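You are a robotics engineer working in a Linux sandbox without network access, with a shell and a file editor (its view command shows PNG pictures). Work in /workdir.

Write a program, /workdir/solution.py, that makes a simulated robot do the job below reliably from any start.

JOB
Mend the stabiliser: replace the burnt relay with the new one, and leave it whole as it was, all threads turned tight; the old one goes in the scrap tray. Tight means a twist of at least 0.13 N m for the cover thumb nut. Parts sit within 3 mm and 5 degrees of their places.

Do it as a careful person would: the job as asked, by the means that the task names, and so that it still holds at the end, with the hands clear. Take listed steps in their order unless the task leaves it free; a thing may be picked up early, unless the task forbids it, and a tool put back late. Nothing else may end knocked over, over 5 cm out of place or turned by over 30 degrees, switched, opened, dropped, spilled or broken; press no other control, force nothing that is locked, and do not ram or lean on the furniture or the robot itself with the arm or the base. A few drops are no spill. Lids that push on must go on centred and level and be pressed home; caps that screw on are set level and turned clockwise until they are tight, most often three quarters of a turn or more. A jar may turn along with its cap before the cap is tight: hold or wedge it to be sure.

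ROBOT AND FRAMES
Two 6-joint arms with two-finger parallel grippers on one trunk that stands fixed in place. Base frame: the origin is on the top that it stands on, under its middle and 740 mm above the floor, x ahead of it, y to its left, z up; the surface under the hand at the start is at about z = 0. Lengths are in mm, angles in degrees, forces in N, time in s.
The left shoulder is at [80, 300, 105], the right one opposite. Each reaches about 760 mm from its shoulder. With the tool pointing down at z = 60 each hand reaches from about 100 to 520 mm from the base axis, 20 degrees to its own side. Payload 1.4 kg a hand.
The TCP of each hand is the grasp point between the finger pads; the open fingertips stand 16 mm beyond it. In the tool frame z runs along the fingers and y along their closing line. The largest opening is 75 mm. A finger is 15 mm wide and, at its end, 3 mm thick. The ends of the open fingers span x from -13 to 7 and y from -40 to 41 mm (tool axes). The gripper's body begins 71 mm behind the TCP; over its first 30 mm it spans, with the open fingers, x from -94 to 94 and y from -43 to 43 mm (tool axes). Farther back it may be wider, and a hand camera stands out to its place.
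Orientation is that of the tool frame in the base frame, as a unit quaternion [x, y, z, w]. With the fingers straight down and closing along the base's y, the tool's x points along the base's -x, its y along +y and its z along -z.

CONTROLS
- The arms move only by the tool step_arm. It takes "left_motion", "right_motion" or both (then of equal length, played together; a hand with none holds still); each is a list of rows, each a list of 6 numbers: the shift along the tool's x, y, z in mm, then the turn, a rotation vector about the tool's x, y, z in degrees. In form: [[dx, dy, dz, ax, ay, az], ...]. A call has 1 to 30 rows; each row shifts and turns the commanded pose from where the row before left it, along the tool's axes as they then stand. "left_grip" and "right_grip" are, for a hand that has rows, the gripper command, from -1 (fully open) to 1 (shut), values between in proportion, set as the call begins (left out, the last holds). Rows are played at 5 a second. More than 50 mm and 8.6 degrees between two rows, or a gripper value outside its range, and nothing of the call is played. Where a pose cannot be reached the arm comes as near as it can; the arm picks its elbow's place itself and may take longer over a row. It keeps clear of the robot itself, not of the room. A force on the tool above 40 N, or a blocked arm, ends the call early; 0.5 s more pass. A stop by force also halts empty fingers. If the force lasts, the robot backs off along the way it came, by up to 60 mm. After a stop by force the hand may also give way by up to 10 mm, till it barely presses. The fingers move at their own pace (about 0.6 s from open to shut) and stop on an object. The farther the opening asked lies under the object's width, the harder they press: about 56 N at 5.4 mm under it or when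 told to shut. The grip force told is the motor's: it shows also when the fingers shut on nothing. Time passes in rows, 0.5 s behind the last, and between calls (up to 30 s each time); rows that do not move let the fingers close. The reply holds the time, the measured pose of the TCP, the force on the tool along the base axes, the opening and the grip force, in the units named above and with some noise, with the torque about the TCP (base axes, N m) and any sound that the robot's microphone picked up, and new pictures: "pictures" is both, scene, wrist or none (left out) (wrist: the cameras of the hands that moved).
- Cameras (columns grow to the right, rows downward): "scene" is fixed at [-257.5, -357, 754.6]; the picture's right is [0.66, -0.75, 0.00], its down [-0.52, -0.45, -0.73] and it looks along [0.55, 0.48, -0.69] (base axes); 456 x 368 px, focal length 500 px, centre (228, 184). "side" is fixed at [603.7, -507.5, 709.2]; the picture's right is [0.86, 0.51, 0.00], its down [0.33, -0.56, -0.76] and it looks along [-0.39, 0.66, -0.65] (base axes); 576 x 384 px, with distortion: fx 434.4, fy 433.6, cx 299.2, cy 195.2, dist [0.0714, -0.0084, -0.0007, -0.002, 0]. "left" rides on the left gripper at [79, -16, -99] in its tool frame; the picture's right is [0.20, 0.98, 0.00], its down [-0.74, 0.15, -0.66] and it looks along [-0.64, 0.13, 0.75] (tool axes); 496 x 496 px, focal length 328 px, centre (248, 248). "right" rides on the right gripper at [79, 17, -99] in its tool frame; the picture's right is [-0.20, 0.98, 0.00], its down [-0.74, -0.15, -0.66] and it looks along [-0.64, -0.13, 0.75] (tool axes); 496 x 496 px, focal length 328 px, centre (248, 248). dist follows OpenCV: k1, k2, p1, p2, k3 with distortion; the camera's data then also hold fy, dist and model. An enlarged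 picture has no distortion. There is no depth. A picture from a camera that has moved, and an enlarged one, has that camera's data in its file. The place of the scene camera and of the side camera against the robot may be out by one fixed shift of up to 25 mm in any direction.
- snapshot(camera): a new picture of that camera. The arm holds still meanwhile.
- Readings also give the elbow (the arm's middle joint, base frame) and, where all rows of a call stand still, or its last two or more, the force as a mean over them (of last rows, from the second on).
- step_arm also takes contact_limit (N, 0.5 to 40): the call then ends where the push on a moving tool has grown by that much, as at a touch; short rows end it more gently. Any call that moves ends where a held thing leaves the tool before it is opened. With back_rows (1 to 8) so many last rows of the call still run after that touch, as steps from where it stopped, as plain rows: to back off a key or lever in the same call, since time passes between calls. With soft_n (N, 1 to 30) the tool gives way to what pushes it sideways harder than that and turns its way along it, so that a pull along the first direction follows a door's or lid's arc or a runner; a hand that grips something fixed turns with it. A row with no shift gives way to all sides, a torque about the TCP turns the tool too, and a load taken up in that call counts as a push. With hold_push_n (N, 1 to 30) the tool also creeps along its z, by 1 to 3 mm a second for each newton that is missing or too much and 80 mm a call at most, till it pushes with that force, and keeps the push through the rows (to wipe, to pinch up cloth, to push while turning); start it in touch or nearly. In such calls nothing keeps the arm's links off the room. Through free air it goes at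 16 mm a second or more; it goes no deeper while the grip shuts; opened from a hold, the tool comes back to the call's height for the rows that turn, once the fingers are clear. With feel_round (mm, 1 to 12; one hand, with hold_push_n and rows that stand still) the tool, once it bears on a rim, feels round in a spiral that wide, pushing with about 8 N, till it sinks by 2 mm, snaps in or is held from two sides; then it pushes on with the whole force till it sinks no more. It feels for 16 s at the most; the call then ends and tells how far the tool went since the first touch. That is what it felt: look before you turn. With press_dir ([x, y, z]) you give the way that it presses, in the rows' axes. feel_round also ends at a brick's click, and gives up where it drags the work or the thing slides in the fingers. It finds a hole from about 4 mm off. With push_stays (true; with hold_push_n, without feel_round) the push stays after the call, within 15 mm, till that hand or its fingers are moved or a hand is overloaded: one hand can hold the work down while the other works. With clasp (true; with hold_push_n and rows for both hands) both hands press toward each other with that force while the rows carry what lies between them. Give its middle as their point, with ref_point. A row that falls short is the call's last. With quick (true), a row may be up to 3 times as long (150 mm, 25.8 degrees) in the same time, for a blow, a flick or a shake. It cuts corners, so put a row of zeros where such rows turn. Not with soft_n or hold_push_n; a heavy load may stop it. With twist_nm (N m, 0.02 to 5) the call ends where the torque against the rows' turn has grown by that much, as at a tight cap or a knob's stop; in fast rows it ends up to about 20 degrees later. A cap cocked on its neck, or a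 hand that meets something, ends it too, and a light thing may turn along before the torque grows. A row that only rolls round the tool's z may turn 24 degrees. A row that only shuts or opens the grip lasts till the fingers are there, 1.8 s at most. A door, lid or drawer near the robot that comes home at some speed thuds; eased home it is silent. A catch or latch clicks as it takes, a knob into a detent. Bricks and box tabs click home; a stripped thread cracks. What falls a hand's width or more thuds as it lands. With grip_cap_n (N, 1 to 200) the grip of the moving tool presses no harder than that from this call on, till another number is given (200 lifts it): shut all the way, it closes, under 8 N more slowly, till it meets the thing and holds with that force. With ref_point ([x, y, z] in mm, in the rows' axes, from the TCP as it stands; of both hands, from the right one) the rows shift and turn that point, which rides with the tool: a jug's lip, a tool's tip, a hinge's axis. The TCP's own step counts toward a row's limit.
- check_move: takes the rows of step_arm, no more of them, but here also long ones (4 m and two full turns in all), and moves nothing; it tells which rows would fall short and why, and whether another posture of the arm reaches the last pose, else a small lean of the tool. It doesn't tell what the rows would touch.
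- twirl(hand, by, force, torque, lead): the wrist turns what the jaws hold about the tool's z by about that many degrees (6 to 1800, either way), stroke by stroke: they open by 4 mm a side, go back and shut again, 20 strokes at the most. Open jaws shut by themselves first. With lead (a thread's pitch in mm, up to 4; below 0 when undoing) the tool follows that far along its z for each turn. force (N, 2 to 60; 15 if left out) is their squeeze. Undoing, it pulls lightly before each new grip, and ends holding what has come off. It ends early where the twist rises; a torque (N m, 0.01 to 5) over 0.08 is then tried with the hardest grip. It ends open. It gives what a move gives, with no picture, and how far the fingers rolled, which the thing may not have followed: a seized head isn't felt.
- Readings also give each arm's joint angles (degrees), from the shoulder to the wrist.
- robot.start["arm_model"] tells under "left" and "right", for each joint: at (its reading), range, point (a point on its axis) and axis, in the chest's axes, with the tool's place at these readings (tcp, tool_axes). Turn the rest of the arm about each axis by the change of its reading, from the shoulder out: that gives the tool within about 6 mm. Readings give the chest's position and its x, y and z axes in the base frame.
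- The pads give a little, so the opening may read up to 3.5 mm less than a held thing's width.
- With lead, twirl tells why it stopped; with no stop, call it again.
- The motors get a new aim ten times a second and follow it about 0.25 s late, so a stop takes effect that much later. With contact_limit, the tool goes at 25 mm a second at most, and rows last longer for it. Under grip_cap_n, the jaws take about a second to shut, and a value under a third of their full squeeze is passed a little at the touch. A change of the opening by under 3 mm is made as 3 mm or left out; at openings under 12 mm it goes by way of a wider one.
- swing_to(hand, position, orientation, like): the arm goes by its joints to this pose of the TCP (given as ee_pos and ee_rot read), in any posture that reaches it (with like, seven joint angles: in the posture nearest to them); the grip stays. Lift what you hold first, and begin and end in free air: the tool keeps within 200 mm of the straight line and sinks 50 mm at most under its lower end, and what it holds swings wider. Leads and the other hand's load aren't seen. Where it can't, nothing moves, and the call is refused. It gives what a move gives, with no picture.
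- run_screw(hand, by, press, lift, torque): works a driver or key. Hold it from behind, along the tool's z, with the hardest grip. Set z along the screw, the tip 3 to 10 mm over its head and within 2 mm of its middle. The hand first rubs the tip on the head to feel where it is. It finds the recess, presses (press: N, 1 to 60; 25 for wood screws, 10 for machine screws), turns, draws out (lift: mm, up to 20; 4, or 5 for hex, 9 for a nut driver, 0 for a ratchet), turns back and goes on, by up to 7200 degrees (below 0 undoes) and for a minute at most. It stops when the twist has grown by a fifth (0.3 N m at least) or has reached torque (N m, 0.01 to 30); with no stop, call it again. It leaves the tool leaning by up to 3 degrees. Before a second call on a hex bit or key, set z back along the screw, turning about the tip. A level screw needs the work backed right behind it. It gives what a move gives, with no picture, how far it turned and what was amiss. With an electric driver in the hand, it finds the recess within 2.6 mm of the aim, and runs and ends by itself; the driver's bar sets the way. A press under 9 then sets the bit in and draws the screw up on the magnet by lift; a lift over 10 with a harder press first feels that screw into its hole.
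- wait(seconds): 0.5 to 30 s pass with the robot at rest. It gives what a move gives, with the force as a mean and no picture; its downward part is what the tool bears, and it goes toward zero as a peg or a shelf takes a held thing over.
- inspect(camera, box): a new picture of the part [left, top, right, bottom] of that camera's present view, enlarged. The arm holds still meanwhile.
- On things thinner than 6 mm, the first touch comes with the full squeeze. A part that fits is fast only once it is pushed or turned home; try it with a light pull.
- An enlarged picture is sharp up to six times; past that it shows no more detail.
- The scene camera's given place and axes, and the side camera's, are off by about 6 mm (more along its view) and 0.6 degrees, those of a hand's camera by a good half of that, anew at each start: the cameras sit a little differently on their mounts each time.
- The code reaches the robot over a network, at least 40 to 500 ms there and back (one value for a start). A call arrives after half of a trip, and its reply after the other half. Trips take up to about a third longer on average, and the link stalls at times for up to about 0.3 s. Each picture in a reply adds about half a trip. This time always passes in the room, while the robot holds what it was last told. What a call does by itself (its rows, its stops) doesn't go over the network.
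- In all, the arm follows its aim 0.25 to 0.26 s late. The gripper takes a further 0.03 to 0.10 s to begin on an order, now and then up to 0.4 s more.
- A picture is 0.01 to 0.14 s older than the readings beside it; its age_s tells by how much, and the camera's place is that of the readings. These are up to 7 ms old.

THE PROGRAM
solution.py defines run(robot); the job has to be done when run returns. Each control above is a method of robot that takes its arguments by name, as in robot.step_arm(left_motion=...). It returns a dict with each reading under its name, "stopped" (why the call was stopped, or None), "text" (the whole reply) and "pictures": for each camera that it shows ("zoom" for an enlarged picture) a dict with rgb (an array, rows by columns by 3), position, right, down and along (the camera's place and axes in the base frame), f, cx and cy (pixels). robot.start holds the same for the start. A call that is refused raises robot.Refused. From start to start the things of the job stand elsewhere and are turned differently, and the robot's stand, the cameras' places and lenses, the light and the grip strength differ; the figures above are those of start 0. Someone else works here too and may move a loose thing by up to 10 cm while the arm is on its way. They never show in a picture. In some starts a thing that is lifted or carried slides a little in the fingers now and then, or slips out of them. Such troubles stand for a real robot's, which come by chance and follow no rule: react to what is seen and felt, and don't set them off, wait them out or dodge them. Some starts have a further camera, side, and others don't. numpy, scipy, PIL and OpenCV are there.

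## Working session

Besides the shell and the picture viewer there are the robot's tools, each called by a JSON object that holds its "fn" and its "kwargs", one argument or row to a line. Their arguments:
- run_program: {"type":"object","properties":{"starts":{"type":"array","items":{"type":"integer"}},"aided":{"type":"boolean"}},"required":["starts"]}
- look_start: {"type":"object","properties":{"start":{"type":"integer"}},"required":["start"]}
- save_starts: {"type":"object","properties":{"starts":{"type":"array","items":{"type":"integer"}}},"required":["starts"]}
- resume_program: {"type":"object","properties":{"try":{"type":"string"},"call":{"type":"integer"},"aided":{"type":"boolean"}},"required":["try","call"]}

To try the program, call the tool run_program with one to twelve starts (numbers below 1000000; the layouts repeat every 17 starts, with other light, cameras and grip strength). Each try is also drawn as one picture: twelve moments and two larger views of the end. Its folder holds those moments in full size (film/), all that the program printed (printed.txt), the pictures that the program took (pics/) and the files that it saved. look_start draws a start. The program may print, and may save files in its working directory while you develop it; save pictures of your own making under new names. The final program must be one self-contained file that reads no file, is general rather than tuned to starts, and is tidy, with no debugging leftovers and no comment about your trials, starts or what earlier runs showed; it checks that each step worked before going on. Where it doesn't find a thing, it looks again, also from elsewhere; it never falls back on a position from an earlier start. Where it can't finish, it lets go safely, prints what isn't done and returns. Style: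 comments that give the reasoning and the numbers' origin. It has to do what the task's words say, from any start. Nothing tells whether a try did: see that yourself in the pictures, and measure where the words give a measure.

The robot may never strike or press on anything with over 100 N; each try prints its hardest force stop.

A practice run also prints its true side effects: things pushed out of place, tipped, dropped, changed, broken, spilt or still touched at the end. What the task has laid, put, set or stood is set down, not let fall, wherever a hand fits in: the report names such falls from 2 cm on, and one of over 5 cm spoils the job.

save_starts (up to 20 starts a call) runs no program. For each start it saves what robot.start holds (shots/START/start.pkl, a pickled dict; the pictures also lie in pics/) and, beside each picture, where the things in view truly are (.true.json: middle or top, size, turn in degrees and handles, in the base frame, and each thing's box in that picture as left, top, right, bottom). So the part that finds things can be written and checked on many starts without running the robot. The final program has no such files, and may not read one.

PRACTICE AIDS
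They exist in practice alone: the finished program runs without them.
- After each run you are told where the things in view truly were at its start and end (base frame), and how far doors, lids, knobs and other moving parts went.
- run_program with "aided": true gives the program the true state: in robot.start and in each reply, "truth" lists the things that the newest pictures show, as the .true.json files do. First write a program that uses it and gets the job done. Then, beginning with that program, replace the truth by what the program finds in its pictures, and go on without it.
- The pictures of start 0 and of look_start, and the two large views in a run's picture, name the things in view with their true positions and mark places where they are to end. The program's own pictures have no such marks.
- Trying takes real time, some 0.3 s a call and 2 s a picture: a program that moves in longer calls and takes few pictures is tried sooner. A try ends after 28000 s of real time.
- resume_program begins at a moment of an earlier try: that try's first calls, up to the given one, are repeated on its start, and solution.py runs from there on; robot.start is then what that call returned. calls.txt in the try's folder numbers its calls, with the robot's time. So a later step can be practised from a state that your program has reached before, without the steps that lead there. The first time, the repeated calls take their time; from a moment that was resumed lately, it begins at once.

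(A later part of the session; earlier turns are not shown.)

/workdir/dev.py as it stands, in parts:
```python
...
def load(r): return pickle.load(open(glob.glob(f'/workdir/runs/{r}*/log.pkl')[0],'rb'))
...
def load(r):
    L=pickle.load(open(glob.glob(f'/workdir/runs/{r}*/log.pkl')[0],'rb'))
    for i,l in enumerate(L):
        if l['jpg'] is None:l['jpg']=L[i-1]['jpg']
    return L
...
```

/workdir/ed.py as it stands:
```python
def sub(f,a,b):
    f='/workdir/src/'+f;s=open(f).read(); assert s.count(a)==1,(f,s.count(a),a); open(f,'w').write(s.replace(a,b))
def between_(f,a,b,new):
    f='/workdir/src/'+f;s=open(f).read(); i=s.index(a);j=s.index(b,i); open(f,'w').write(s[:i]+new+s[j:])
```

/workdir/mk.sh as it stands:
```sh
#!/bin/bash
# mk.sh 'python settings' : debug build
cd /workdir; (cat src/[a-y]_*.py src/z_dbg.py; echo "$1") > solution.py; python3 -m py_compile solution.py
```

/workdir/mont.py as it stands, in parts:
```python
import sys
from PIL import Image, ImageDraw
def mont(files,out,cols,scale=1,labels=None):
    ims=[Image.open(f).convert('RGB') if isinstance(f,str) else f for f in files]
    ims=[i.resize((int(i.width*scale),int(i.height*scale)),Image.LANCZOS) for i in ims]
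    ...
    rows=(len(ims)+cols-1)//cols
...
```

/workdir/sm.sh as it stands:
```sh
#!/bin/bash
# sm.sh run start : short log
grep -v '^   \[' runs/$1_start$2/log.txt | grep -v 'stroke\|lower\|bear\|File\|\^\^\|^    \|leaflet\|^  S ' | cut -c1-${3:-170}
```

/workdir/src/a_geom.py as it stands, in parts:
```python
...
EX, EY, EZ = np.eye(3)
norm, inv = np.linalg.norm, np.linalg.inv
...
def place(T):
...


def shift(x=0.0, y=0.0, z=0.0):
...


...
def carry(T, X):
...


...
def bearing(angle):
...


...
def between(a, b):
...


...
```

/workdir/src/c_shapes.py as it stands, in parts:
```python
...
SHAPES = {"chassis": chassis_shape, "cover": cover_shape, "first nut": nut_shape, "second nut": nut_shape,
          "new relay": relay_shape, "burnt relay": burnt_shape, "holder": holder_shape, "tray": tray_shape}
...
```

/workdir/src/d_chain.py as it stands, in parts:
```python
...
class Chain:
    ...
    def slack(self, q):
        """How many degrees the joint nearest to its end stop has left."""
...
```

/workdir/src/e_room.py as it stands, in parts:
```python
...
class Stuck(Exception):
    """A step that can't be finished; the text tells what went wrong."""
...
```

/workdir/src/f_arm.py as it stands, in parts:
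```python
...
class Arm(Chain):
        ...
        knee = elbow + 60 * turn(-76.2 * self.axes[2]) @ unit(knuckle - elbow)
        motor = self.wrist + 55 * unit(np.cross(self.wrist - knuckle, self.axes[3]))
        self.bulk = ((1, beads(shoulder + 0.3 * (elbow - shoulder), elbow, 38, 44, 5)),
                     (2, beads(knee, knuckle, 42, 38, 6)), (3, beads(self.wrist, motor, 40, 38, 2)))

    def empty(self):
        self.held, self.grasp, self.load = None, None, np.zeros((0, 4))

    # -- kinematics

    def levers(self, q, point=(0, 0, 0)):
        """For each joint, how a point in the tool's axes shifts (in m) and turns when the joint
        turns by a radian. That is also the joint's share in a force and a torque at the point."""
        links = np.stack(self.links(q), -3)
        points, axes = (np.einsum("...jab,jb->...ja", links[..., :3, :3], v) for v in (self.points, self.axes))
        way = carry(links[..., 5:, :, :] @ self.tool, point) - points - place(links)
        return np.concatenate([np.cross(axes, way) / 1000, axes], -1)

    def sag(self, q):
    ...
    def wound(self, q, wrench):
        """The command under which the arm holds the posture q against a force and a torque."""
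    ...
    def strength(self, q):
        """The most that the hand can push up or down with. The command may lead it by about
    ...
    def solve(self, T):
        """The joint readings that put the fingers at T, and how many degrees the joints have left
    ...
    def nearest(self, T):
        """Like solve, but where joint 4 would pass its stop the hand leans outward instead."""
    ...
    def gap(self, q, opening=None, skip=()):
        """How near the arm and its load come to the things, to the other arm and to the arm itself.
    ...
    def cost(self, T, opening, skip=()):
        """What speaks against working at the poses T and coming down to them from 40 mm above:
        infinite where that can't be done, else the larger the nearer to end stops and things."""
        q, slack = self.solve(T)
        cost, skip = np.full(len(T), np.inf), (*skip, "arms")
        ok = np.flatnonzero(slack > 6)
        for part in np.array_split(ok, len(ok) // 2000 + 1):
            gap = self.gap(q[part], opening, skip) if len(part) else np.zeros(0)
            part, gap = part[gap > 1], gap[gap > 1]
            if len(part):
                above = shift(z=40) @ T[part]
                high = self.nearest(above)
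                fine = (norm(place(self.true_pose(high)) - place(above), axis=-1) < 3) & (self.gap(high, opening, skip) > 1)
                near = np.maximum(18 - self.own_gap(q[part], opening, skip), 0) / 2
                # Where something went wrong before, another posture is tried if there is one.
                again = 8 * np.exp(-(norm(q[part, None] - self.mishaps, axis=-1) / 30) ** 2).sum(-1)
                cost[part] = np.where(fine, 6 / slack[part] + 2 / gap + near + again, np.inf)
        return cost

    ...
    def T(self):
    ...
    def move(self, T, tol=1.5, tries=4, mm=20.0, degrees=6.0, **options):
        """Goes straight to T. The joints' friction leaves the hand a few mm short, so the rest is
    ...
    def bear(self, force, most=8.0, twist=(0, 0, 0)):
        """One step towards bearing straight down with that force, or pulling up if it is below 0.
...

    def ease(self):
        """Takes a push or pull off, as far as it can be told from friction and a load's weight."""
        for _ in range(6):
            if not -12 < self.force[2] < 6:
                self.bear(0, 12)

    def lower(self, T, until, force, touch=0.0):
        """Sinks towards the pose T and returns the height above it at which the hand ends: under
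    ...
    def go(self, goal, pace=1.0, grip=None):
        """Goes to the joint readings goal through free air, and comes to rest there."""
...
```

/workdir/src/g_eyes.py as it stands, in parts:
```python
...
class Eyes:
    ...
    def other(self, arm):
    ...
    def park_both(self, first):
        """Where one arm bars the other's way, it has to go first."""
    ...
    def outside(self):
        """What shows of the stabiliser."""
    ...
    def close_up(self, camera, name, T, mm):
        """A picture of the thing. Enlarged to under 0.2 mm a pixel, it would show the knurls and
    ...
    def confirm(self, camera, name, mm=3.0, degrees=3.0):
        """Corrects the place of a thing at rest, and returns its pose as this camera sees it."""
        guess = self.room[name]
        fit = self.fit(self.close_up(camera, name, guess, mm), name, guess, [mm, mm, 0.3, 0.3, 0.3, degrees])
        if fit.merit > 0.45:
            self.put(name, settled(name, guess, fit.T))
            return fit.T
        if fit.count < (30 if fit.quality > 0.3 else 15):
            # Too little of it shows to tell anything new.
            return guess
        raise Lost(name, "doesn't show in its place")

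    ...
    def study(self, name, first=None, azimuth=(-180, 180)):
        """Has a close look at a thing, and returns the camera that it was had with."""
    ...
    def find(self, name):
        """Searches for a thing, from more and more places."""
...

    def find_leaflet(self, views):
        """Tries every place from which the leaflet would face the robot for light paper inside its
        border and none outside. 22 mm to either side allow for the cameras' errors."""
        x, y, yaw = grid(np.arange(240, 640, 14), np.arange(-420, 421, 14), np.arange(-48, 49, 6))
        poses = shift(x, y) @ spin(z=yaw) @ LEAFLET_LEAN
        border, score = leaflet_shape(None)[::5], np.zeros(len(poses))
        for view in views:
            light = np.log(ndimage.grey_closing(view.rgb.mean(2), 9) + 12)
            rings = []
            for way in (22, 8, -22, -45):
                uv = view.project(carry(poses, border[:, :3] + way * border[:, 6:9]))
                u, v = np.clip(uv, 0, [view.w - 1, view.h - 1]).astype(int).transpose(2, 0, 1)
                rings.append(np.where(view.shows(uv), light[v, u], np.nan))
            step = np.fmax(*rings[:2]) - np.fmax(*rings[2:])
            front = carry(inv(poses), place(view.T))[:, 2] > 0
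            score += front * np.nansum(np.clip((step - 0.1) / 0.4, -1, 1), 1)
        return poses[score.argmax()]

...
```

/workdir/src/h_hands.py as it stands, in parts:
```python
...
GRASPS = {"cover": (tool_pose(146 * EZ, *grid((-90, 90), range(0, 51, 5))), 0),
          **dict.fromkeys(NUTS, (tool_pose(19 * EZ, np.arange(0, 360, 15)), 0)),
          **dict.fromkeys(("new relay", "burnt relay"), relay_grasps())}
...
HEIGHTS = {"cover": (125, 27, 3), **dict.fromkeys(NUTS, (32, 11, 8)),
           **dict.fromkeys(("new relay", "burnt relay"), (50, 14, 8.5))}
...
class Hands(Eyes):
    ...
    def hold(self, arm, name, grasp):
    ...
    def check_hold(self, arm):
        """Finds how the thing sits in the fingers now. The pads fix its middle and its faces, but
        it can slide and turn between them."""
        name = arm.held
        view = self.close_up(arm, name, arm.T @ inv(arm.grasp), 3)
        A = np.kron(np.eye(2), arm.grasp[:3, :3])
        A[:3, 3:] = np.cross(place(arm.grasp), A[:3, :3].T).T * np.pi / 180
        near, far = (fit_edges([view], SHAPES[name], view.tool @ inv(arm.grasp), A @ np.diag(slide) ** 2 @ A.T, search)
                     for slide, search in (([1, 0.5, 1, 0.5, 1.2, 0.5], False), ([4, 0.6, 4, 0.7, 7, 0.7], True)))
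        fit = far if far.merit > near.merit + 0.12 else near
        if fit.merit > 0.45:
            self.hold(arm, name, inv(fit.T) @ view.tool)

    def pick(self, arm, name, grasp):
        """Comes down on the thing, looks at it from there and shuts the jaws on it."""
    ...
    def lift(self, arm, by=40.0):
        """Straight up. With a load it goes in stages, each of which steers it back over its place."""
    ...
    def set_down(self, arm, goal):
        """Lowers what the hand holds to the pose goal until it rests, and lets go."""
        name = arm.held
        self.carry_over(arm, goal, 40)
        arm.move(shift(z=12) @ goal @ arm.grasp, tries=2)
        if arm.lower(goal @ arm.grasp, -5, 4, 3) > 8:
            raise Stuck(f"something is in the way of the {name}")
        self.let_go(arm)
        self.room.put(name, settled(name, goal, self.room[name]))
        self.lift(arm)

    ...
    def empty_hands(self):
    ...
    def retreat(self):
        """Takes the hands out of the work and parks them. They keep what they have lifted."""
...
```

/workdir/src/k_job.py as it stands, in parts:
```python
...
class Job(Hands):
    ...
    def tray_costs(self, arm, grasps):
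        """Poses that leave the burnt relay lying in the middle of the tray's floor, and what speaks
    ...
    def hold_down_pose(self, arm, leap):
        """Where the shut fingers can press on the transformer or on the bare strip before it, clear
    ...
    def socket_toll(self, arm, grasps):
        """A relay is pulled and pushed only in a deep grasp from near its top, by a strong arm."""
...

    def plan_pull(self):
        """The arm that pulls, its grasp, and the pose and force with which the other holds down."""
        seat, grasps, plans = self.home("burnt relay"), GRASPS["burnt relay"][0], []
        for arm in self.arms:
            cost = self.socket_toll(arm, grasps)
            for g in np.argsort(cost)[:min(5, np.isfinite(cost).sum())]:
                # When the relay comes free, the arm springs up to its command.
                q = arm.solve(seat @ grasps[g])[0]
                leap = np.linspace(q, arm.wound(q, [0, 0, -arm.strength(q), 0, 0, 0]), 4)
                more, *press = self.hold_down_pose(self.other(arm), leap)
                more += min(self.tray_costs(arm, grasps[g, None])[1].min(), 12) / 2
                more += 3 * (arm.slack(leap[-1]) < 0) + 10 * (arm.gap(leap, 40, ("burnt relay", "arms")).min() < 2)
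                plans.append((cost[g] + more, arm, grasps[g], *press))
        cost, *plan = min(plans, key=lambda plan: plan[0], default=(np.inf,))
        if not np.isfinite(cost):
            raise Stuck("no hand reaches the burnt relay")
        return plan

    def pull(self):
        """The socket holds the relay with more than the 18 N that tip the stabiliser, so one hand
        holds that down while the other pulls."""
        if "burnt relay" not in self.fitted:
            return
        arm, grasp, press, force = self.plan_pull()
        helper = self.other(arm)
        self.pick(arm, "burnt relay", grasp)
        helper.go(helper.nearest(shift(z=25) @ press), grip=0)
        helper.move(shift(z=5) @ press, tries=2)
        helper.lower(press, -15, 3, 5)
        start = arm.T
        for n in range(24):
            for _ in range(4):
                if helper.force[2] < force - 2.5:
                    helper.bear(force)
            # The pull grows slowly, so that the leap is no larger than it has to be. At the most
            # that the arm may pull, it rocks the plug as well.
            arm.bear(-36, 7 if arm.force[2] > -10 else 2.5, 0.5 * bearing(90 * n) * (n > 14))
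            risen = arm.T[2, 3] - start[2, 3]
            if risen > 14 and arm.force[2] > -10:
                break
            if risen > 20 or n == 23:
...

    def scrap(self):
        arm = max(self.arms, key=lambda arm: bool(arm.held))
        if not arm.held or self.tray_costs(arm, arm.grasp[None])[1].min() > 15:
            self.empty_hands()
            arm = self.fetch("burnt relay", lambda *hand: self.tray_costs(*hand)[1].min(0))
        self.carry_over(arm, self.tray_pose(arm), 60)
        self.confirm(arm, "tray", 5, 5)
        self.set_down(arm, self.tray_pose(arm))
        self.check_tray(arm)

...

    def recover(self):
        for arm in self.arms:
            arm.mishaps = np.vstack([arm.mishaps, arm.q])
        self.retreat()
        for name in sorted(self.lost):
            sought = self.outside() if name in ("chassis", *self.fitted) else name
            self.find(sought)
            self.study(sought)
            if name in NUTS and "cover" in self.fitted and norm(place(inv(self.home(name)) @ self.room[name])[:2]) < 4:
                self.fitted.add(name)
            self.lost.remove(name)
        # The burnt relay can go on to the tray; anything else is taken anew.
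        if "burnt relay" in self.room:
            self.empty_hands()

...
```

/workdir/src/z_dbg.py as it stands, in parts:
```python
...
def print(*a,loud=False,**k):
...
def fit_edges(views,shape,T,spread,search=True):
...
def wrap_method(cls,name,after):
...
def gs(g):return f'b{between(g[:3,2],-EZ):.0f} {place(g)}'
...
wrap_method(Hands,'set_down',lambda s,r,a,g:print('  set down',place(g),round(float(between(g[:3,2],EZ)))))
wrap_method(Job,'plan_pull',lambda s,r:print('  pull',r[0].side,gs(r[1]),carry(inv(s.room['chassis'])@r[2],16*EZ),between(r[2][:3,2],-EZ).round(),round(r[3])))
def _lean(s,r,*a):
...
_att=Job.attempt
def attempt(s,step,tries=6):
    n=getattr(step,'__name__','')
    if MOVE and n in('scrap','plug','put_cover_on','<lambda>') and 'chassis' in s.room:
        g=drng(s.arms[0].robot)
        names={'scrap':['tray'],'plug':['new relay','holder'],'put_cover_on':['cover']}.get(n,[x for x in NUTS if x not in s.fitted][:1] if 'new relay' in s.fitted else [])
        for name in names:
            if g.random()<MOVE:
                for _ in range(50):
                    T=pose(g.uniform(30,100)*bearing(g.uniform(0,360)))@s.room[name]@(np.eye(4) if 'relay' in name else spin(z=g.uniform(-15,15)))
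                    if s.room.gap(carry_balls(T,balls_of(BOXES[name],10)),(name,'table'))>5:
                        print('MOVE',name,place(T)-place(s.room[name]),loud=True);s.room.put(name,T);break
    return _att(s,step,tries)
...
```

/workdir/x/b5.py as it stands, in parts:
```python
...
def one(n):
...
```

```bash
cd /workdir; ./sm.sh 041 75 200 | tail -50
```

```text
== 0 survey the table call 0 t 0 real 0
  found cover 9.4 [264.  -79.7  83.8] 0 truth ([253.0, -90.0, 99.0], -90.0, 0)
== 1 find the parts call 76 t 110.9 real 109
  found holder 110.9 [223.7 110.2  10. ] 0 truth ([223.0, 110.0, 10.0], -90.0, 0)
  found tray 110.9 [ 227.5 -329.2    2. ] -90 truth ([238.0, -320.0, 13.0], -90.0, 0)
  found new relay 118.4 [223.8 227.2  17.5] 128 truth ([229.0, 220.0, 18.0], 128.0, 90)
== 2 undo the first nut call 96 t 134.8 real 163
   ! 237.4 stopped in row 7 (right hand): the held thing left the tool; the commanded pose is now the measured one thud undo/put_aside/leave/set_down/carry_over/go
Trouble: the first nut slipped out of the fingers. @>/undo/put_aside/leave/w/set_down/carry_over/go/follow/trace/play/play
  found first nut 272.2 [-21.8  55.4   5.8] -10 truth 
== 3 undo the second nut call 180 t 286.1 real 362
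  set down [ 400. -500.    0.] 0
== 4 take the cover off call 252 t 409.3 real 510
  move cover left b40 [  0.   0. 146.] None
   ! 444.1  thud take_cover_off/put_aside/leave/set_down/carry_over/go
DROP cover f/put_aside/leave/set_down/carry_over/go [421.  173.7 339.9]
Trouble: the cover slipped out of the fingers. @er_off/put_aside/leave/w/set_down/carry_over/go/follow/trace/play/play
  found cover 455.2 [354.6  92.7  38.2] 52 truth ([355.0, 92.0, 53.0], -38.0, 0)
  move cover left b40 [  0.   0. 146.] None
  set down [500.  300.  -45.6] 0
== 5 look inside call 323 t 518.9 real 734
   key 0.81   key 0.00   key -0.01   key 0.04 -> burnt relay 0 ([241.0, -136.0, 81.0], -90.0, 0)
== 6 pull the burnt relay call 333 t 529.1 real 744
  pull right b20 [-0.  -1.7 33.7] [-50.4 -51.9  54. ] 63.0 15
== 7 put it in the scrap tray call 379 t 609.7 real 864
  set down [ 247.5 -303.9   23.7] 45
== 8 plug the new relay in call 396 t 628.2 real 886
  move new relay left b90 [-0. -5. 29.] [305.2 285.6  17.5]
DROP new relay plug/fetch/lift/move [225.4 227.7  44.9]
Trouble: something is in the way of the new relay. @plug/fetch/leave/w/set_down
Trouble: something is in the way of the new relay. @recover/empty_hands/put_aside/leave/w/set_down
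Trouble: something is in the way of the new relay. @recover/empty_hands/put_aside/leave/w/set_down
Trouble: something is in the way of the new relay. @recover/empty_hands/put_aside/leave/w/set_down
Trouble: something is in the way of the new relay. @recover/empty_hands/put_aside/leave/w/set_down
NOT DONE plug the new relay in
Trouble: something is in the way of the new relay. @<lambda>/empty_hands/put_aside/leave/w/set_down
Trouble: something is in the way of the new relay. @recover/empty_hands/put_aside/leave/w/set_down
```

```bash
cd /workdir; cat x/b7.py | head -40; for d in runs/039* runs/04*; do l=$(grep "pull/bear" $d/steps.txt | grep -c "would meet"); n=$(grep "^  pull " $d/log.txt | head -1 | cut -c1-90); s=${d##*start}; echo "$s L$((s%17)) ref=$l $n $(grep 'pull/lower' $d/steps.txt | tail -1 | grep -o 'q\[.*\] |' ) $(grep '  bear.*pull' $d/log.txt | awk '{print $NF}' | tail -1)"; done
```

```text
exec(open('x/bench.py').read())
import re,os
j,t=job_for(0);l,r=j.arms
def parse(line):
    g=lambda k:np.array(re.search(k+r'\[(.*?)\]',line)[1].replace(',',' ').split(),float)
    return g(' p'),g(' f'),g(' q')[[0,1,3,4,5,6]]
for d in sorted(glob.glob('runs/04[01]*')):
    L=[x for x in open(d+'/steps.txt') if ' pull/bear ' in x]
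    if not L:continue
    side=L[0].split()[3];H=[x for x in L if x.split()[3]==side];P=[x for x in L if x.split()[3]!=side]
    if not P:continue
    bad=[x for x in H if 'would meet' in x];x=bad[0] if bad else max(H[:8],key=lambda x:parse(x)[1][2])
    h,o=(l,r) if side=='l' else (r,l)
    p,f,q=parse(x);o.q=parse(P[0])[2];o.opening=34
    F=float(re.search(r' (\d+)\n',[x for x in open(d+'/log.txt') if x.startswith('  pull ')][0])[1]);F=min(F,f[2]+8) if bad else f[2];w=h.wound(q,np.r_[0,0,F,0,0,0]);B=h.balls(w,0,True);O=o.balls(o.q,34,True)
    body=Room();body.things={k:j.room.things[k] for k in('foot','mast')}
    print(d[5:],'BAD' if bad else 'ok ',side,F,w.round(),place(h.forward(w)).round(),'near',B[3][np.argmin([body.gap(b[None],('table',)) for b in B[3]])].round(),'body',[round(float(body.gap(b,('table',)))) for b in B[:4]],'other',[round(float(ball_gap(b,np.vstack(O)))) for b in B[1:4]],'self',round(float(ball_gap(B[3],B[1]))))
print(l.low,l.high)
35 L1 ref=0   pull right b20 [-1.7  0.  33.7] [  5.8  14.  111.4] 55.0 24 q[ 25   2   0 122  53  36   7] | [-1.]
36 L2 ref=0   pull right b0 [-0. -0. 34.] [-51.2 -43.6  54. ] 55.0 16 q[ 94  31   0  99  21 140 -28] | [-0.3]
40 L6 ref=0   pull right b20 [-0.  -1.7 33.7] [-48.9 -57.6  54. ] 55.0 15 q[ 91  32   0  96  21 140 -33] | [-0.5]
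41 L7 ref=0   
42 L8 ref=0   pull right b0 [ 0. -0. 34.] [  4.5  18.6 111.4] 44.0 23 q[ 35   1   0 119  47  47  32] | [1.1]
43 L9 ref=0   pull right b0 [-0. -0. 34.] [-49.6 -41.2  54. ] 60.0 20 q[ 90  29   0  99  54 150  18] | [-1.]
44 L10 ref=0   pull right b0 [ 0. -0. 34.] [  2.   15.6 111.4] 47.0 24 q[ 24 -15   0 134  40  45  35] | [0.1]
45 L11 ref=0   
46 L12 ref=0   pull right b20 [-0.  -1.7 33.7] [-44.9  13.7  54. ] 51.0 22 q[ 88  -4   0 140  12 133 -26] | [0.2]
47 L13 ref=0   
49 L15 ref=0   pull right b20 [-0.  -1.7 33.7] [-46.3 -38.2  54. ] 60.0 20 q[ 90  32   0  99  56 149  10] | [0.4]
50 L16 ref=0   pull right b0 [-0. -0. 34.] [-46.1 -59.6  54. ] 61.0 14 q[41 24  0 92 47 45 35] | [0.]
51 L0 ref=0   pull right b20 [-0.  -1.7 33.7] [  6.8  17.5 111.4] 58.0 20 q[ 26   2   0 126  25  34  28] | [-0.1]
52 L1 ref=0   pull right b20 [-1.7  0.  33.7] [ 13.8  18.8 111.4] 59.0 24 q[ 22  -4   0 129  44  33   5] | [-1.9]
54 L3 ref=39   pull right b10 [-0.  -0.9 33.9] [-46.3 -36.4  54. ] 60.0 20 q[ 92  31   0  98  57 148  15] | [-1.7]
55 L4 ref=0   pull right b20 [-0.  -1.7 33.7] [-40.6  10.1  54. ] 52.0 23 q[ 89   4   0 133  19 139 -26] | [-1.7]
56 L5 ref=0   pull right b20 [-0.  -1.7 33.7] [-49.8  -5.2  54. ] 51.0 22 q[ 91  -1   0 137  12 134 -20] | [-1.5]
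58 L7 ref=0   pull right b0 [-0. -0. 34.] [-51.3 -20.8  54. ] 61.0 16 q[ 93  39   0  89  41 151 -20] | [-2.9]
60 L9 ref=0   pull right b20 [-1.7  0.  33.7] [  8.6  31.5 111.4] 46.0 22 q[ 28  -1   0 121  36  49  28] | [-0.2]
62 L11 ref=0   pull right b10 [-0.  -0.9 33.9] [-48.6 -43.4  54. ] 58.0 16 q[ 91  32   0  97  24 142 -26] | [-0.6]
63 L12 ref=0   pull right b0 [-0. -0. 34.] [-48.6 -48.   54. ] 62.0 19 q[ 90  25   0 103  51 141  11] | [0.6]
64 L13 ref=0   
65 L14 ref=0   pull right b20 [-0.  -1.7 33.7] [-41.6 -45.3  54. ] 59.0 20 q[ 93  34   0  94  58 146   9] | [1.7]
67 L16 ref=0   pull right b10 [-0.  -0.9 33.9] [-48.9 -52.1  54. ] 57.0 15 q[42 23  0 94 42 44 36] | [0.3]
68 L0 ref=31   pull right b0 [-0. -0. 34.] [-44.3 -47.3  54. ] 61.0 19 q[ 92  35   0  93  59 150  13] | [-1.4]
69 L1 ref=0   pull right b0 [ 0. -0. 34.] [  8.6  22.4 111.4] 47.0 24 q[ 26  -6   0 125  50  45  15] | [0.1]
70 L2 ref=96   pull right b0 [-0. -0. 34.] [-51.5 -50.9  54. ] 57.0 16 q[ 93  35   0  91  28 143 -15] | [5.4]
71 L3 ref=33   pull right b10 [-0.  -0.9 33.9] [-44.2 -39.1  54. ] 59.0 20 q[ 92  30   0  98  55 147  15] | [-3.4]
72 L4 ref=0   pull right b10 [-0.  -0.9 33.9] [-46.1 -48.7  54. ] 62.0 19 q[ 91  32   0  98  54 152  16] | [-2.1]
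73 L5 ref=0   pull right b20 [-1.7  0.  33.7] [  2.8  20.1 111.4] 45.0 20 q[ 29  -4   0 125  32  49  52] | [-0.7]
74 L6 ref=0   pull right b10 [-0.  -0.9 33.9] [-47.1 -13.4  54. ] 52.0 17 q[ 92  26   0 105  25 141 -43] | [-0.7]
75 L7 ref=0   pull right b20 [-0.  -1.7 33.7] [-50.4 -51.9  54. ] 63.0 15 q[ 92  30   0 104   9 145 -43] | [-2.7]
76 L8 ref=0   pull right b10 [-0.9  0.  33.9] [  2.9  29.8 111.4] 39.0 24 q[ 36   0   0 116  52  52  32] | [-2.7]
77 L9 ref=0   pull left b20 [-1.7  0.  33.7] [-46.2  17.5  54. ] 49.0 23 q[ 88  26   0  97  54 139  18] | [-0.7]
78 L10 ref=0   pull right b0 [ 0. -0. 34.] [  4.3  14.1 111.4] 46.0 23 q[ 23 -16   0 135  40  46  45] | [-1.9]
79 L11 ref=0   pull right b10 [-0.  -0.9 33.9] [-46.2 -44.8  54. ] 59.0 15 q[ 92  29   0 106  10 141 -52] | [-1.8]
```

```bash
cd /workdir; cp -r src old/src_041; python3 - <<'E'
exec(open('/workdir/ed.py').read())
between_('k_job.py','    def plan_pull(self):','    def scrap(self):','''    def plan_pull(self):
        """The arm that pulls, its grasp, and the postures through which it leaps: when the relay
        comes free, the arm springs up to its command."""
        seat, grasps, plans = self.home("burnt relay"), GRASPS["burnt relay"][0], []
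        for arm in self.arms:
            cost = self.socket_toll(arm, grasps)
            for g in np.argsort(cost)[:min(5, np.isfinite(cost).sum())]:
                q = arm.solve(seat @ grasps[g])[0]
                leap = np.linspace(q, arm.wound(q, [0, 0, -arm.strength(q), 0, 0, 0]), 4)
                more = self.hold_down_pose(self.other(arm), leap)[0]
                more += min(self.tray_costs(arm, grasps[g, None])[1].min(), 12) / 2
                more += 3 * (arm.slack(leap[-1]) < 0) + 10 * (arm.gap(leap, 40, ("burnt relay", "arms")).min() < 2)
                plans.append((cost[g] + more, arm, grasps[g], leap))
        cost, *plan = min(plans, key=lambda plan: plan[0], default=(np.inf,))
        if not np.isfinite(cost):
            raise Stuck("no hand reaches the burnt relay")
        return plan

    def hold_down(self, arm, leap):
        """Presses the stabiliser down, and returns the force to keep up. Near the robot's own body
        a posture may be refused only under load; then the next best is tried."""
        for _ in range(4):
            _, press, force = self.hold_down_pose(arm, leap)
            if press is None:
                break
            arm.go(arm.nearest(shift(z=25) @ press), grip=0)
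            arm.move(shift(z=5) @ press, tries=2)
            arm.lower(press, -15, 3, 5)
            arm.keep_bearing(force, 6)
            if arm.force[2] > force - 5:
                return force
            arm.shun()
            arm.ease()
            self.lift(arm, 30)
        raise Stuck(f"the {arm.side} hand can't hold the stabiliser down")

    def pull(self):
        """The socket holds the relay with more than the 18 N that tip the stabiliser, so one hand
        holds that down while the other pulls."""
        if "burnt relay" not in self.fitted:
            return
        arm, grasp, leap = self.plan_pull()
        helper = self.other(arm)
        self.pick(arm, "burnt relay", grasp)
        force, start = self.hold_down(helper, leap), arm.T
        for n in range(24):
            helper.keep_bearing(force, 4)
            # The pull grows slowly, so that the leap is no larger than it has to be. At the most
            # that the arm may pull, it rocks the plug as well.
            arm.bear(-36, 7 if arm.force[2] > -10 else 2.5, 0.5 * bearing(90 * n) * (n > 14))
            if arm.T[2, 3] - start[2, 3] > (14 if arm.force[2] > -10 else 20):
                break
        # If it is the whole stabiliser that has risen, the hand sinks back when the pull ends.
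        arm.ease()
        risen = arm.T[2, 3] - start[2, 3]
        if risen < 13:
            raise Stuck("the burnt relay doesn't come out")
        self.fitted.discard("burnt relay")
        helper.ease()
        self.lift(helper, 30)
        arm.move(shift(z=max(risen, HEIGHTS["burnt relay"][0])) @ start, tries=1)
        self.park_both(helper)

''')
between_('k_job.py','    def recover(self):','    def attempt(','''    def recover(self):
        for arm in self.arms:
            arm.shun()
        self.retreat()
        for name in sorted(self.lost):
            self.find_again(name)
            self.lost.remove(name)
        # The burnt relay can go on to the tray; anything else is taken anew.
        if "burnt relay" in self.room:
            self.empty_hands()

''')
sub('f_arm.py','''    def ease(self):''','''    def keep_bearing(self, force, steps):
        """Makes up for what the push lacks of that force, beyond the 2.5 N that friction blurs."""
        for _ in range(steps):
            if self.force[2] < force - 2.5:
                self.bear(force)

    def ease(self):''')
sub('f_arm.py','''    # -- kinematics

    def levers''','''    def shun(self):
        """Notes that something went wrong in this posture, so that another is chosen if there is one."""
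        self.mishaps = np.vstack([self.mishaps, self.q])

    # -- kinematics

    def levers''')
sub('f_arm.py','''                # Where something went wrong before, another posture is tried if there is one.
''','')
sub('g_eyes.py','''    def find_leaflet(self, views):''','''    def find_again(self, name):
        """A fitted part has either been moved with the stabiliser or has come out of it, and a
        loose one may have dropped back into its place."""
        if name in ("chassis", *self.fitted):
            self.find(self.outside())
            camera = self.study(self.outside())
            if name == self.outside():
                return
            home = self.home(name)
            if self.fit(self.close_up(camera, name, home, 2), name, home, [1, 1, 1, 1, 1, 2]).merit > 0.45:
                return
            self.fitted.discard(name)
            self.carried.add(name)
        self.find(name)
        self.study(name)
        if name in self.places and name != "cover" and self.room[name][2, 2] > 0.99:
            if (abs(place(inv(self.home(name)) @ self.room[name])) < [3, 3, 12]).all():
                self.fitted.add(name)

    def find_leaflet(self, views):''')
between_('h_hands.py','        near, far = (fit_edges','        if fit.merit > 0.45:\n            self.hold','''        best = None
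        for mm, degrees in (1, 1.2), (4, 7), (12, 20):
            if mm < 12 or best.merit < 0.45:
                spread = A @ np.diag([mm, 0.5, mm, 0.6, degrees, 0.6]) ** 2 @ A.T
                fit = fit_edges([view], SHAPES[name], view.tool @ inv(arm.grasp), spread, mm > 1)
                best = fit if best is None or fit.merit > best.merit + 0.12 else best
''')
sub('h_hands.py','''        if fit.merit > 0.45:
            self.hold(arm, name, inv(fit.T) @ view.tool)''','''        if best.merit > 0.45:
            self.hold(arm, name, inv(best.T) @ view.tool)''')
sub('h_hands.py','''        arm.move(shift(z=12) @ goal @ arm.grasp, tries=2)
        if arm.lower(goal''','''        arm.move(shift(z=12) @ goal @ arm.grasp, tries=1)
        if arm.lower(goal''')
sub('z_dbg.py','''wrap_method(Job,'plan_pull',lambda s,r:print('  pull',r[0].side,gs(r[1]),carry(inv(s.room['chassis'])@r[2],16*EZ),between(r[2][:3,2],-EZ).round(),round(r[3])))''',
'''wrap_method(Job,'plan_pull',lambda s,r:print('  pull',r[0].side,gs(r[1])))
wrap_method(Job,'hold_down',lambda s,r,a,l:print('  press',carry(inv(s.room['chassis'])@a.T,16*EZ),between(a.T[:3,2],-EZ).round(),round(r),a.force[2],len(a.mishaps)))''')
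E
grep -n "fit.merit" src/h_hands.py; cat x/b5.py; cat x/bench.py
```

```text
57:                best = fit if best is None or fit.merit > best.merit + 0.12 else best
exec(open('x/bench.py').read())
import time,sys
from multiprocessing import Pool
def one(n):
    o=[f'L{n}'];t0=time.time()
    j,t=job_for(n,n+1,False)
    j.spare_a_place();o.append(f'spared {j.spared[:2]}')
    j,t=job_for(n,n+1)
    try:
        if n>=0:raise Stuck("-")
        a,g,press,f=j.plan_pull();o.append(f'pull {a.side[0]} {gs(g)} f{f:.0f} tray {j.tray_costs(a,g[None])[1].min():.1f} ({time.time()-t0:.0f}s)')
    except Stuck as e:o.append(str(e))
    j.fitted.discard('burnt relay');j.room.take('burnt relay')
    for _ in range(5):
        t0=time.time()
        try:a,g,stop=j.next_move('new relay',j.socket_toll)
        except Stuck as e:o.append(str(e));break
        q=a.solve(j.room['new relay']@g)[0]
        o.append(f'{a.side[0]} {gs(g)} own{a.own_gap(q,50,("arms",)):.0f} -> {None if stop is None else place(stop).round()} ({time.time()-t0:.0f}s)')
        if stop is None:break
        j.room.put('new relay',stop)
    return ' | '.join(o)
for r in Pool(2).map(one,range(17)):print(r)
from dev import *
import pickle,json,time
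def job_for(n,seed=0,opened=True):
    S=pickle.load(open(f'shots/{n}/start.pkl','rb'))
    class R: start=S
    j=Job(R);r=np.random.default_rng(seed);t={}
    for f in glob.glob(f'shots/{n}/pics/*.true.json'):
        for x in json.load(open(f))['things']:t[x['name']]=x
    P=lambda k,dy=90:shift(*t[k]['centre'][:2])@spin(z=t[k]['yaw']+dy)
    j.put('chassis',P('voltage stabiliser'))
    j.put('tray',P('scrap tray'));j.put('holder',P('relay holder') if 'relay holder' in t else j.room['chassis']@shift(-30,200))
    j.put_leaflet(P('leaflet')@shift(-94)@LEAFLET_LEAN,6)
    REL={0:(359,175,20),1:(7,127,-131),2:(22,-100,-1),3:(355,173,133),4:(314,220,80),5:(327,178,161),6:(44,100,-78),7:(229,220,128),8:(329,-51,-89),9:(303,280,1),10:(263,338,153),11:(109,83,164),12:(104,117,0),13:(284,257,-14),14:(321,210,156),15:(131,231,-5),16:(94,168,178)}[n]
    j.put('new relay',shift(*REL[:2])@spin(z=REL[2]-90)@stances('new relay')[0])
    j.surveyed=True
    for a in j.arms:
        if seed:a.set_errors(r.normal(size=11)*[0.5, 0.5, 0.5, 2, 1.5, 2.5, 1.2, 1.2, 1.2, 0.25, 0.4])
        a.q=a.solve(a.facing(a.base + 190 * bearing(a.mirror * 18) + 230 * EZ, 22))[0];a.read=a.forward(a.q)
    if opened:
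        for k in('cover',*NUTS):j.fitted.discard(k);j.room.take(k)
        j.places['new relay']=SEAT
    return j,t
def gs(g):return f'b{between(g[:3,2],-EZ):.0f} {place(g).round()}'
```

```bash
cd /workdir; python3 - <<'E'
exec(open('/workdir/ed.py').read())
sub('g_eyes.py','''            if name == self.outside():
                return
            home''','''            if name in ("chassis", "cover"):
                return
            home''')
E
./mk.sh ''; cat dev.py; grep -n "first nut" runs/041_start75/log.txt | head -30 | cut -c1-170
```

```text
import glob,pickle,sys
from PIL import Image
from mont import mont
exec(''.join(open(f).read() for f in sorted(glob.glob('/workdir/src/[a-y]_*.py'))))
np.set_printoptions(precision=2,suppress=True,linewidth=170)
def show(view,items,sc=1,gamma=.7):
    im=(255*(np.clip(view.rgb,0,255)/255.)**gamma).astype(np.uint8)
    im[(view.hidden>0)&(cv2.erode(view.hidden,np.ones((3,3)))==0)]=(255,0,255)
    if sc!=1: im=cv2.resize(im,None,fx=sc,fy=sc,interpolation=cv2.INTER_CUBIC)
    for shape,T in items:
        loc=inv(view.T)@T
        f=edge_profiles(view,loc,shape(inv(loc)[:3,3]),8)
        if f is None: continue
        off,tr=edge_offsets(f[0],f[1],1.5)
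        for uv,o,t in zip(f[4],off,tr):
            col=(0,255,0) if t>0 and abs(o)<1.2 else (255,0,0)
            cv2.circle(im,tuple(int(x) for x in ((uv+.5)*sc-.5)*16),14,col,-1,cv2.LINE_AA,4)
    return Image.fromarray(im)
def load(r): return pickle.load(open(glob.glob(f'/workdir/runs/{r}*/log.pkl')[0],'rb'))
def keepmask(view,T,edges):
    X = carry(T, edges[:, :3]);uv = view.pixel(X)
    along = view.pixel(X + 0.01 * edges[:, 3:6] @ T[:3, :3].T) - uv
    return (X[:, 2] > 20) & view.shows(uv) & (np.linalg.norm(along, axis=1) * X[:, 2] > 0.002 * view.f)
def refine(groups,D,sig,gates=(3,3,2,2,1.5,1.5,1.2,1.2),verbose=True):
    """groups: dicts(views=[(view,shape(eye,D))],T,cov,[T0]); D: dict of params; sig: dict of prior sigmas"""
    names=list(sig);D=dict(D);D0=dict(D);n=len(names)
    for g in groups: g.setdefault('T0',g['T'].copy())
    for gate in gates:
        S=np.diag([1/sig[k]**2 for k in names]);b=S@np.array([D0[k]-D[k] for k in names]);back=[];rs=[]
        for g in groups:
            Js,Ks,os,ws=[],[],[],[]
            for v,shape in g['views']:
                loc=inv(v.T)@g['T'];eye=inv(loc)[:3,3];E=shape(eye,D)
                f=edge_profiles(v,loc,E,int(max(10,3*gate)))
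                if f is None: continue
                keep=keepmask(v,loc,E);off,tr=edge_offsets(f[0],f[1],gate);K=np.zeros((len(off),n))
                for i,k in enumerate(names):
                    for h in(.01,-.01):
                        E2=shape(eye,{**D,k:D[k]+h})
                        if E2.shape==E.shape:
                            d=((v.pixel(carry(loc,E2[keep,:3]))-f[4])*f[5]).sum(1)/h
                            if abs(d).max()<200:K[:,i]=d;break
                Js.append(f[2]);Ks.append(K);os.append(off);ws.append(f[3]*tr/(1+(off/(.5*gate))**2)**2)
            if not Js: back.append(None);continue
            J,K,o,w=map(np.concatenate,(Js,Ks,os,ws));rs.append((w@o**2,w.sum()))
            P=np.linalg.inv(g['cov']);H=J.T@(w[:,None]*J)+P;C=J.T@(w[:,None]*K);r=J.T@(w*o)-P@unscrew(inv(g['T0'])@g['T'])
            Hi=np.linalg.inv(H);S+=K.T@(w[:,None]*K)-C.T@Hi@C;b+=K.T@(w*o)-C.T@Hi@r;back.append((Hi,C,r))
        d=np.linalg.solve(S,b)
        for k,x in zip(names,d):D[k]+=x
        for g,bk in zip(groups,back):
            if bk:g['T']=g['T']@screw(bk[0]@(bk[2]-bk[1]@d));g['post']=bk[0]
    rs=np.array(rs).sum(0);sd=np.sqrt(np.diag(np.linalg.inv(S)))
    if verbose:print('rms',round(np.sqrt(rs[0]/rs[1]),3),' '.join(f'{k}={D[k]:.2f}({s:.2f})' for k,s in zip(names,sd)))
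    return D
def load(r):
    L=pickle.load(open(glob.glob(f'/workdir/runs/{r}*/log.pkl')[0],'rb'))
    for i,l in enumerate(L):
        if l['jpg'] is None:l['jpg']=L[i-1]['jpg']
    return L
def asview(l):
    v=View.__new__(View);v.rgb=cv2.imdecode(l['jpg'],1).astype(np.float32);v.h,v.w=v.rgb.shape[:2];v.f=l['f'];v.c=l['c'];v.T=l['T'].copy();v.tool=l['tool']
    v.hidden=np.unpackbits(l['hidden'])[:v.h*v.w].reshape(v.h,v.w).copy();return v
def shows(r,idx=None,cols=4,sc=.9,out='v/a.png'):
    L=load(r);ims=[];lab=[]
    for i in (idx or range(len(L))):
        l=L[i];ims.append(show(asview(l),[(lambda e:l['edges'].astype(float),l['fit'])] if 'fit' in l else []));lab.append(f"{i} {l['tag'][-50:]} {l.get('quality',0):.2f}")
    mont(ims,out,cols,sc,lab)
if __name__=='__main__' and len(sys.argv)>2: shows(sys.argv[1],[int(x) for x in sys.argv[2:]],min(4,len(sys.argv)-2),.8 if len(sys.argv)>5 else 1)
24:== 2 undo the first nut call 96 t 134.8 real 163
38:Trouble: the first nut slipped out of the fingers. @>/undo/put_aside/leave/w/set_down/carry_over/go/follow/trace/play/play
39:   [325] identify scene first nut [-12.  52.   0.] 0.35 15 [-21.6  57.1   6.5] 0
40:   [460] identify side first nut [-20.  48.   0.] 0.0 0 [-17.5  35.6   6.5] 0
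41:   [595] identify right first nut [-32.  60.   0.] 0.66 28 [-21.8  55.4   5.8] 22
42:  found first nut 272.2 [-21.8  55.4   5.8] -10 truth 
43:   [730] identify left first nut [-21.8  55.4  -4.7] 0.43 40 [-18.2  50.4   1.7] 0
44:   [731] recover/study/confirm first nut 0.47 47 [ 3.6 -2.2  1.3 -0.1  0.3  0.8]
```

```bash
cd /workdir; python3 dev.py 041_start75 595 730; python3 - <<'E'
from dev import *
L=load('041_start68')
idx=[i for i,l in enumerate(L) if 'nut' in l['tag']]
for i in idx[:40]:print(i,L[i]['tag'][-60:],round(L[i]['quality'],2),round(L[i]['count']))
E
```

```text
245 ide/leave/set_down/carry_over/check_hold/<genexpr>:first nut 0.88 27
246 ide/leave/set_down/carry_over/check_hold/<genexpr>:first nut 0.88 27
247 undo/put_aside/leave/confirm:first nut 0.99 58
250 de/leave/set_down/carry_over/check_hold/<genexpr>:second nut 0.89 28
251 de/leave/set_down/carry_over/check_hold/<genexpr>:second nut 0.96 28
252 undo/put_aside/leave/confirm:second nut 0.98 58
656 screw_on/fetch/pick/confirm:first nut 0.99 59
657 screw_on/fetch/pick/confirm:first nut 0.97 57
658 screw_on/insert/carry_over/check_hold/<genexpr>:first nut 1.0 30
659 screw_on/insert/carry_over/check_hold/<genexpr>:first nut 1.0 30
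661 screw_on/insert/check_hold/<genexpr>:first nut 1.0 30
662 screw_on/insert/check_hold/<genexpr>:first nut 0.98 30
665 screw_on:first nut 0.93 58
666 screw_on/fetch/pick/confirm:second nut 0.98 58
667 screw_on/fetch/pick/confirm:second nut 1.0 57
668 screw_on/insert/carry_over/check_hold/<genexpr>:second nut 0.98 28
669 screw_on/insert/carry_over/check_hold/<genexpr>:second nut 0.95 28
671 screw_on/insert/check_hold/<genexpr>:second nut 0.95 28
672 screw_on/insert/check_hold/<genexpr>:second nut 0.96 28
675 screw_on:second nut 0.98 58
```

View /workdir/v/a.png

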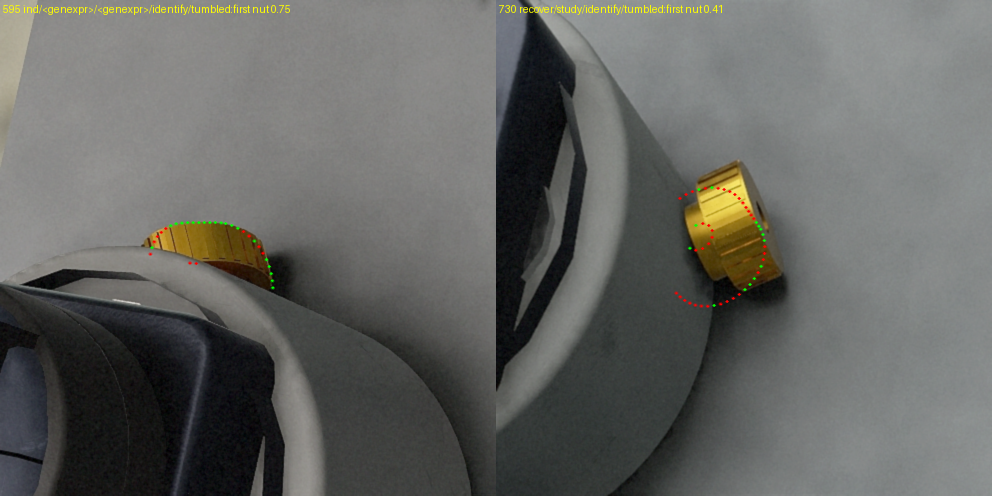

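```bash
cd /workdir; ./mk.sh 'MOVE=0.4;TRIES=6'
```

```text
(no output)
```

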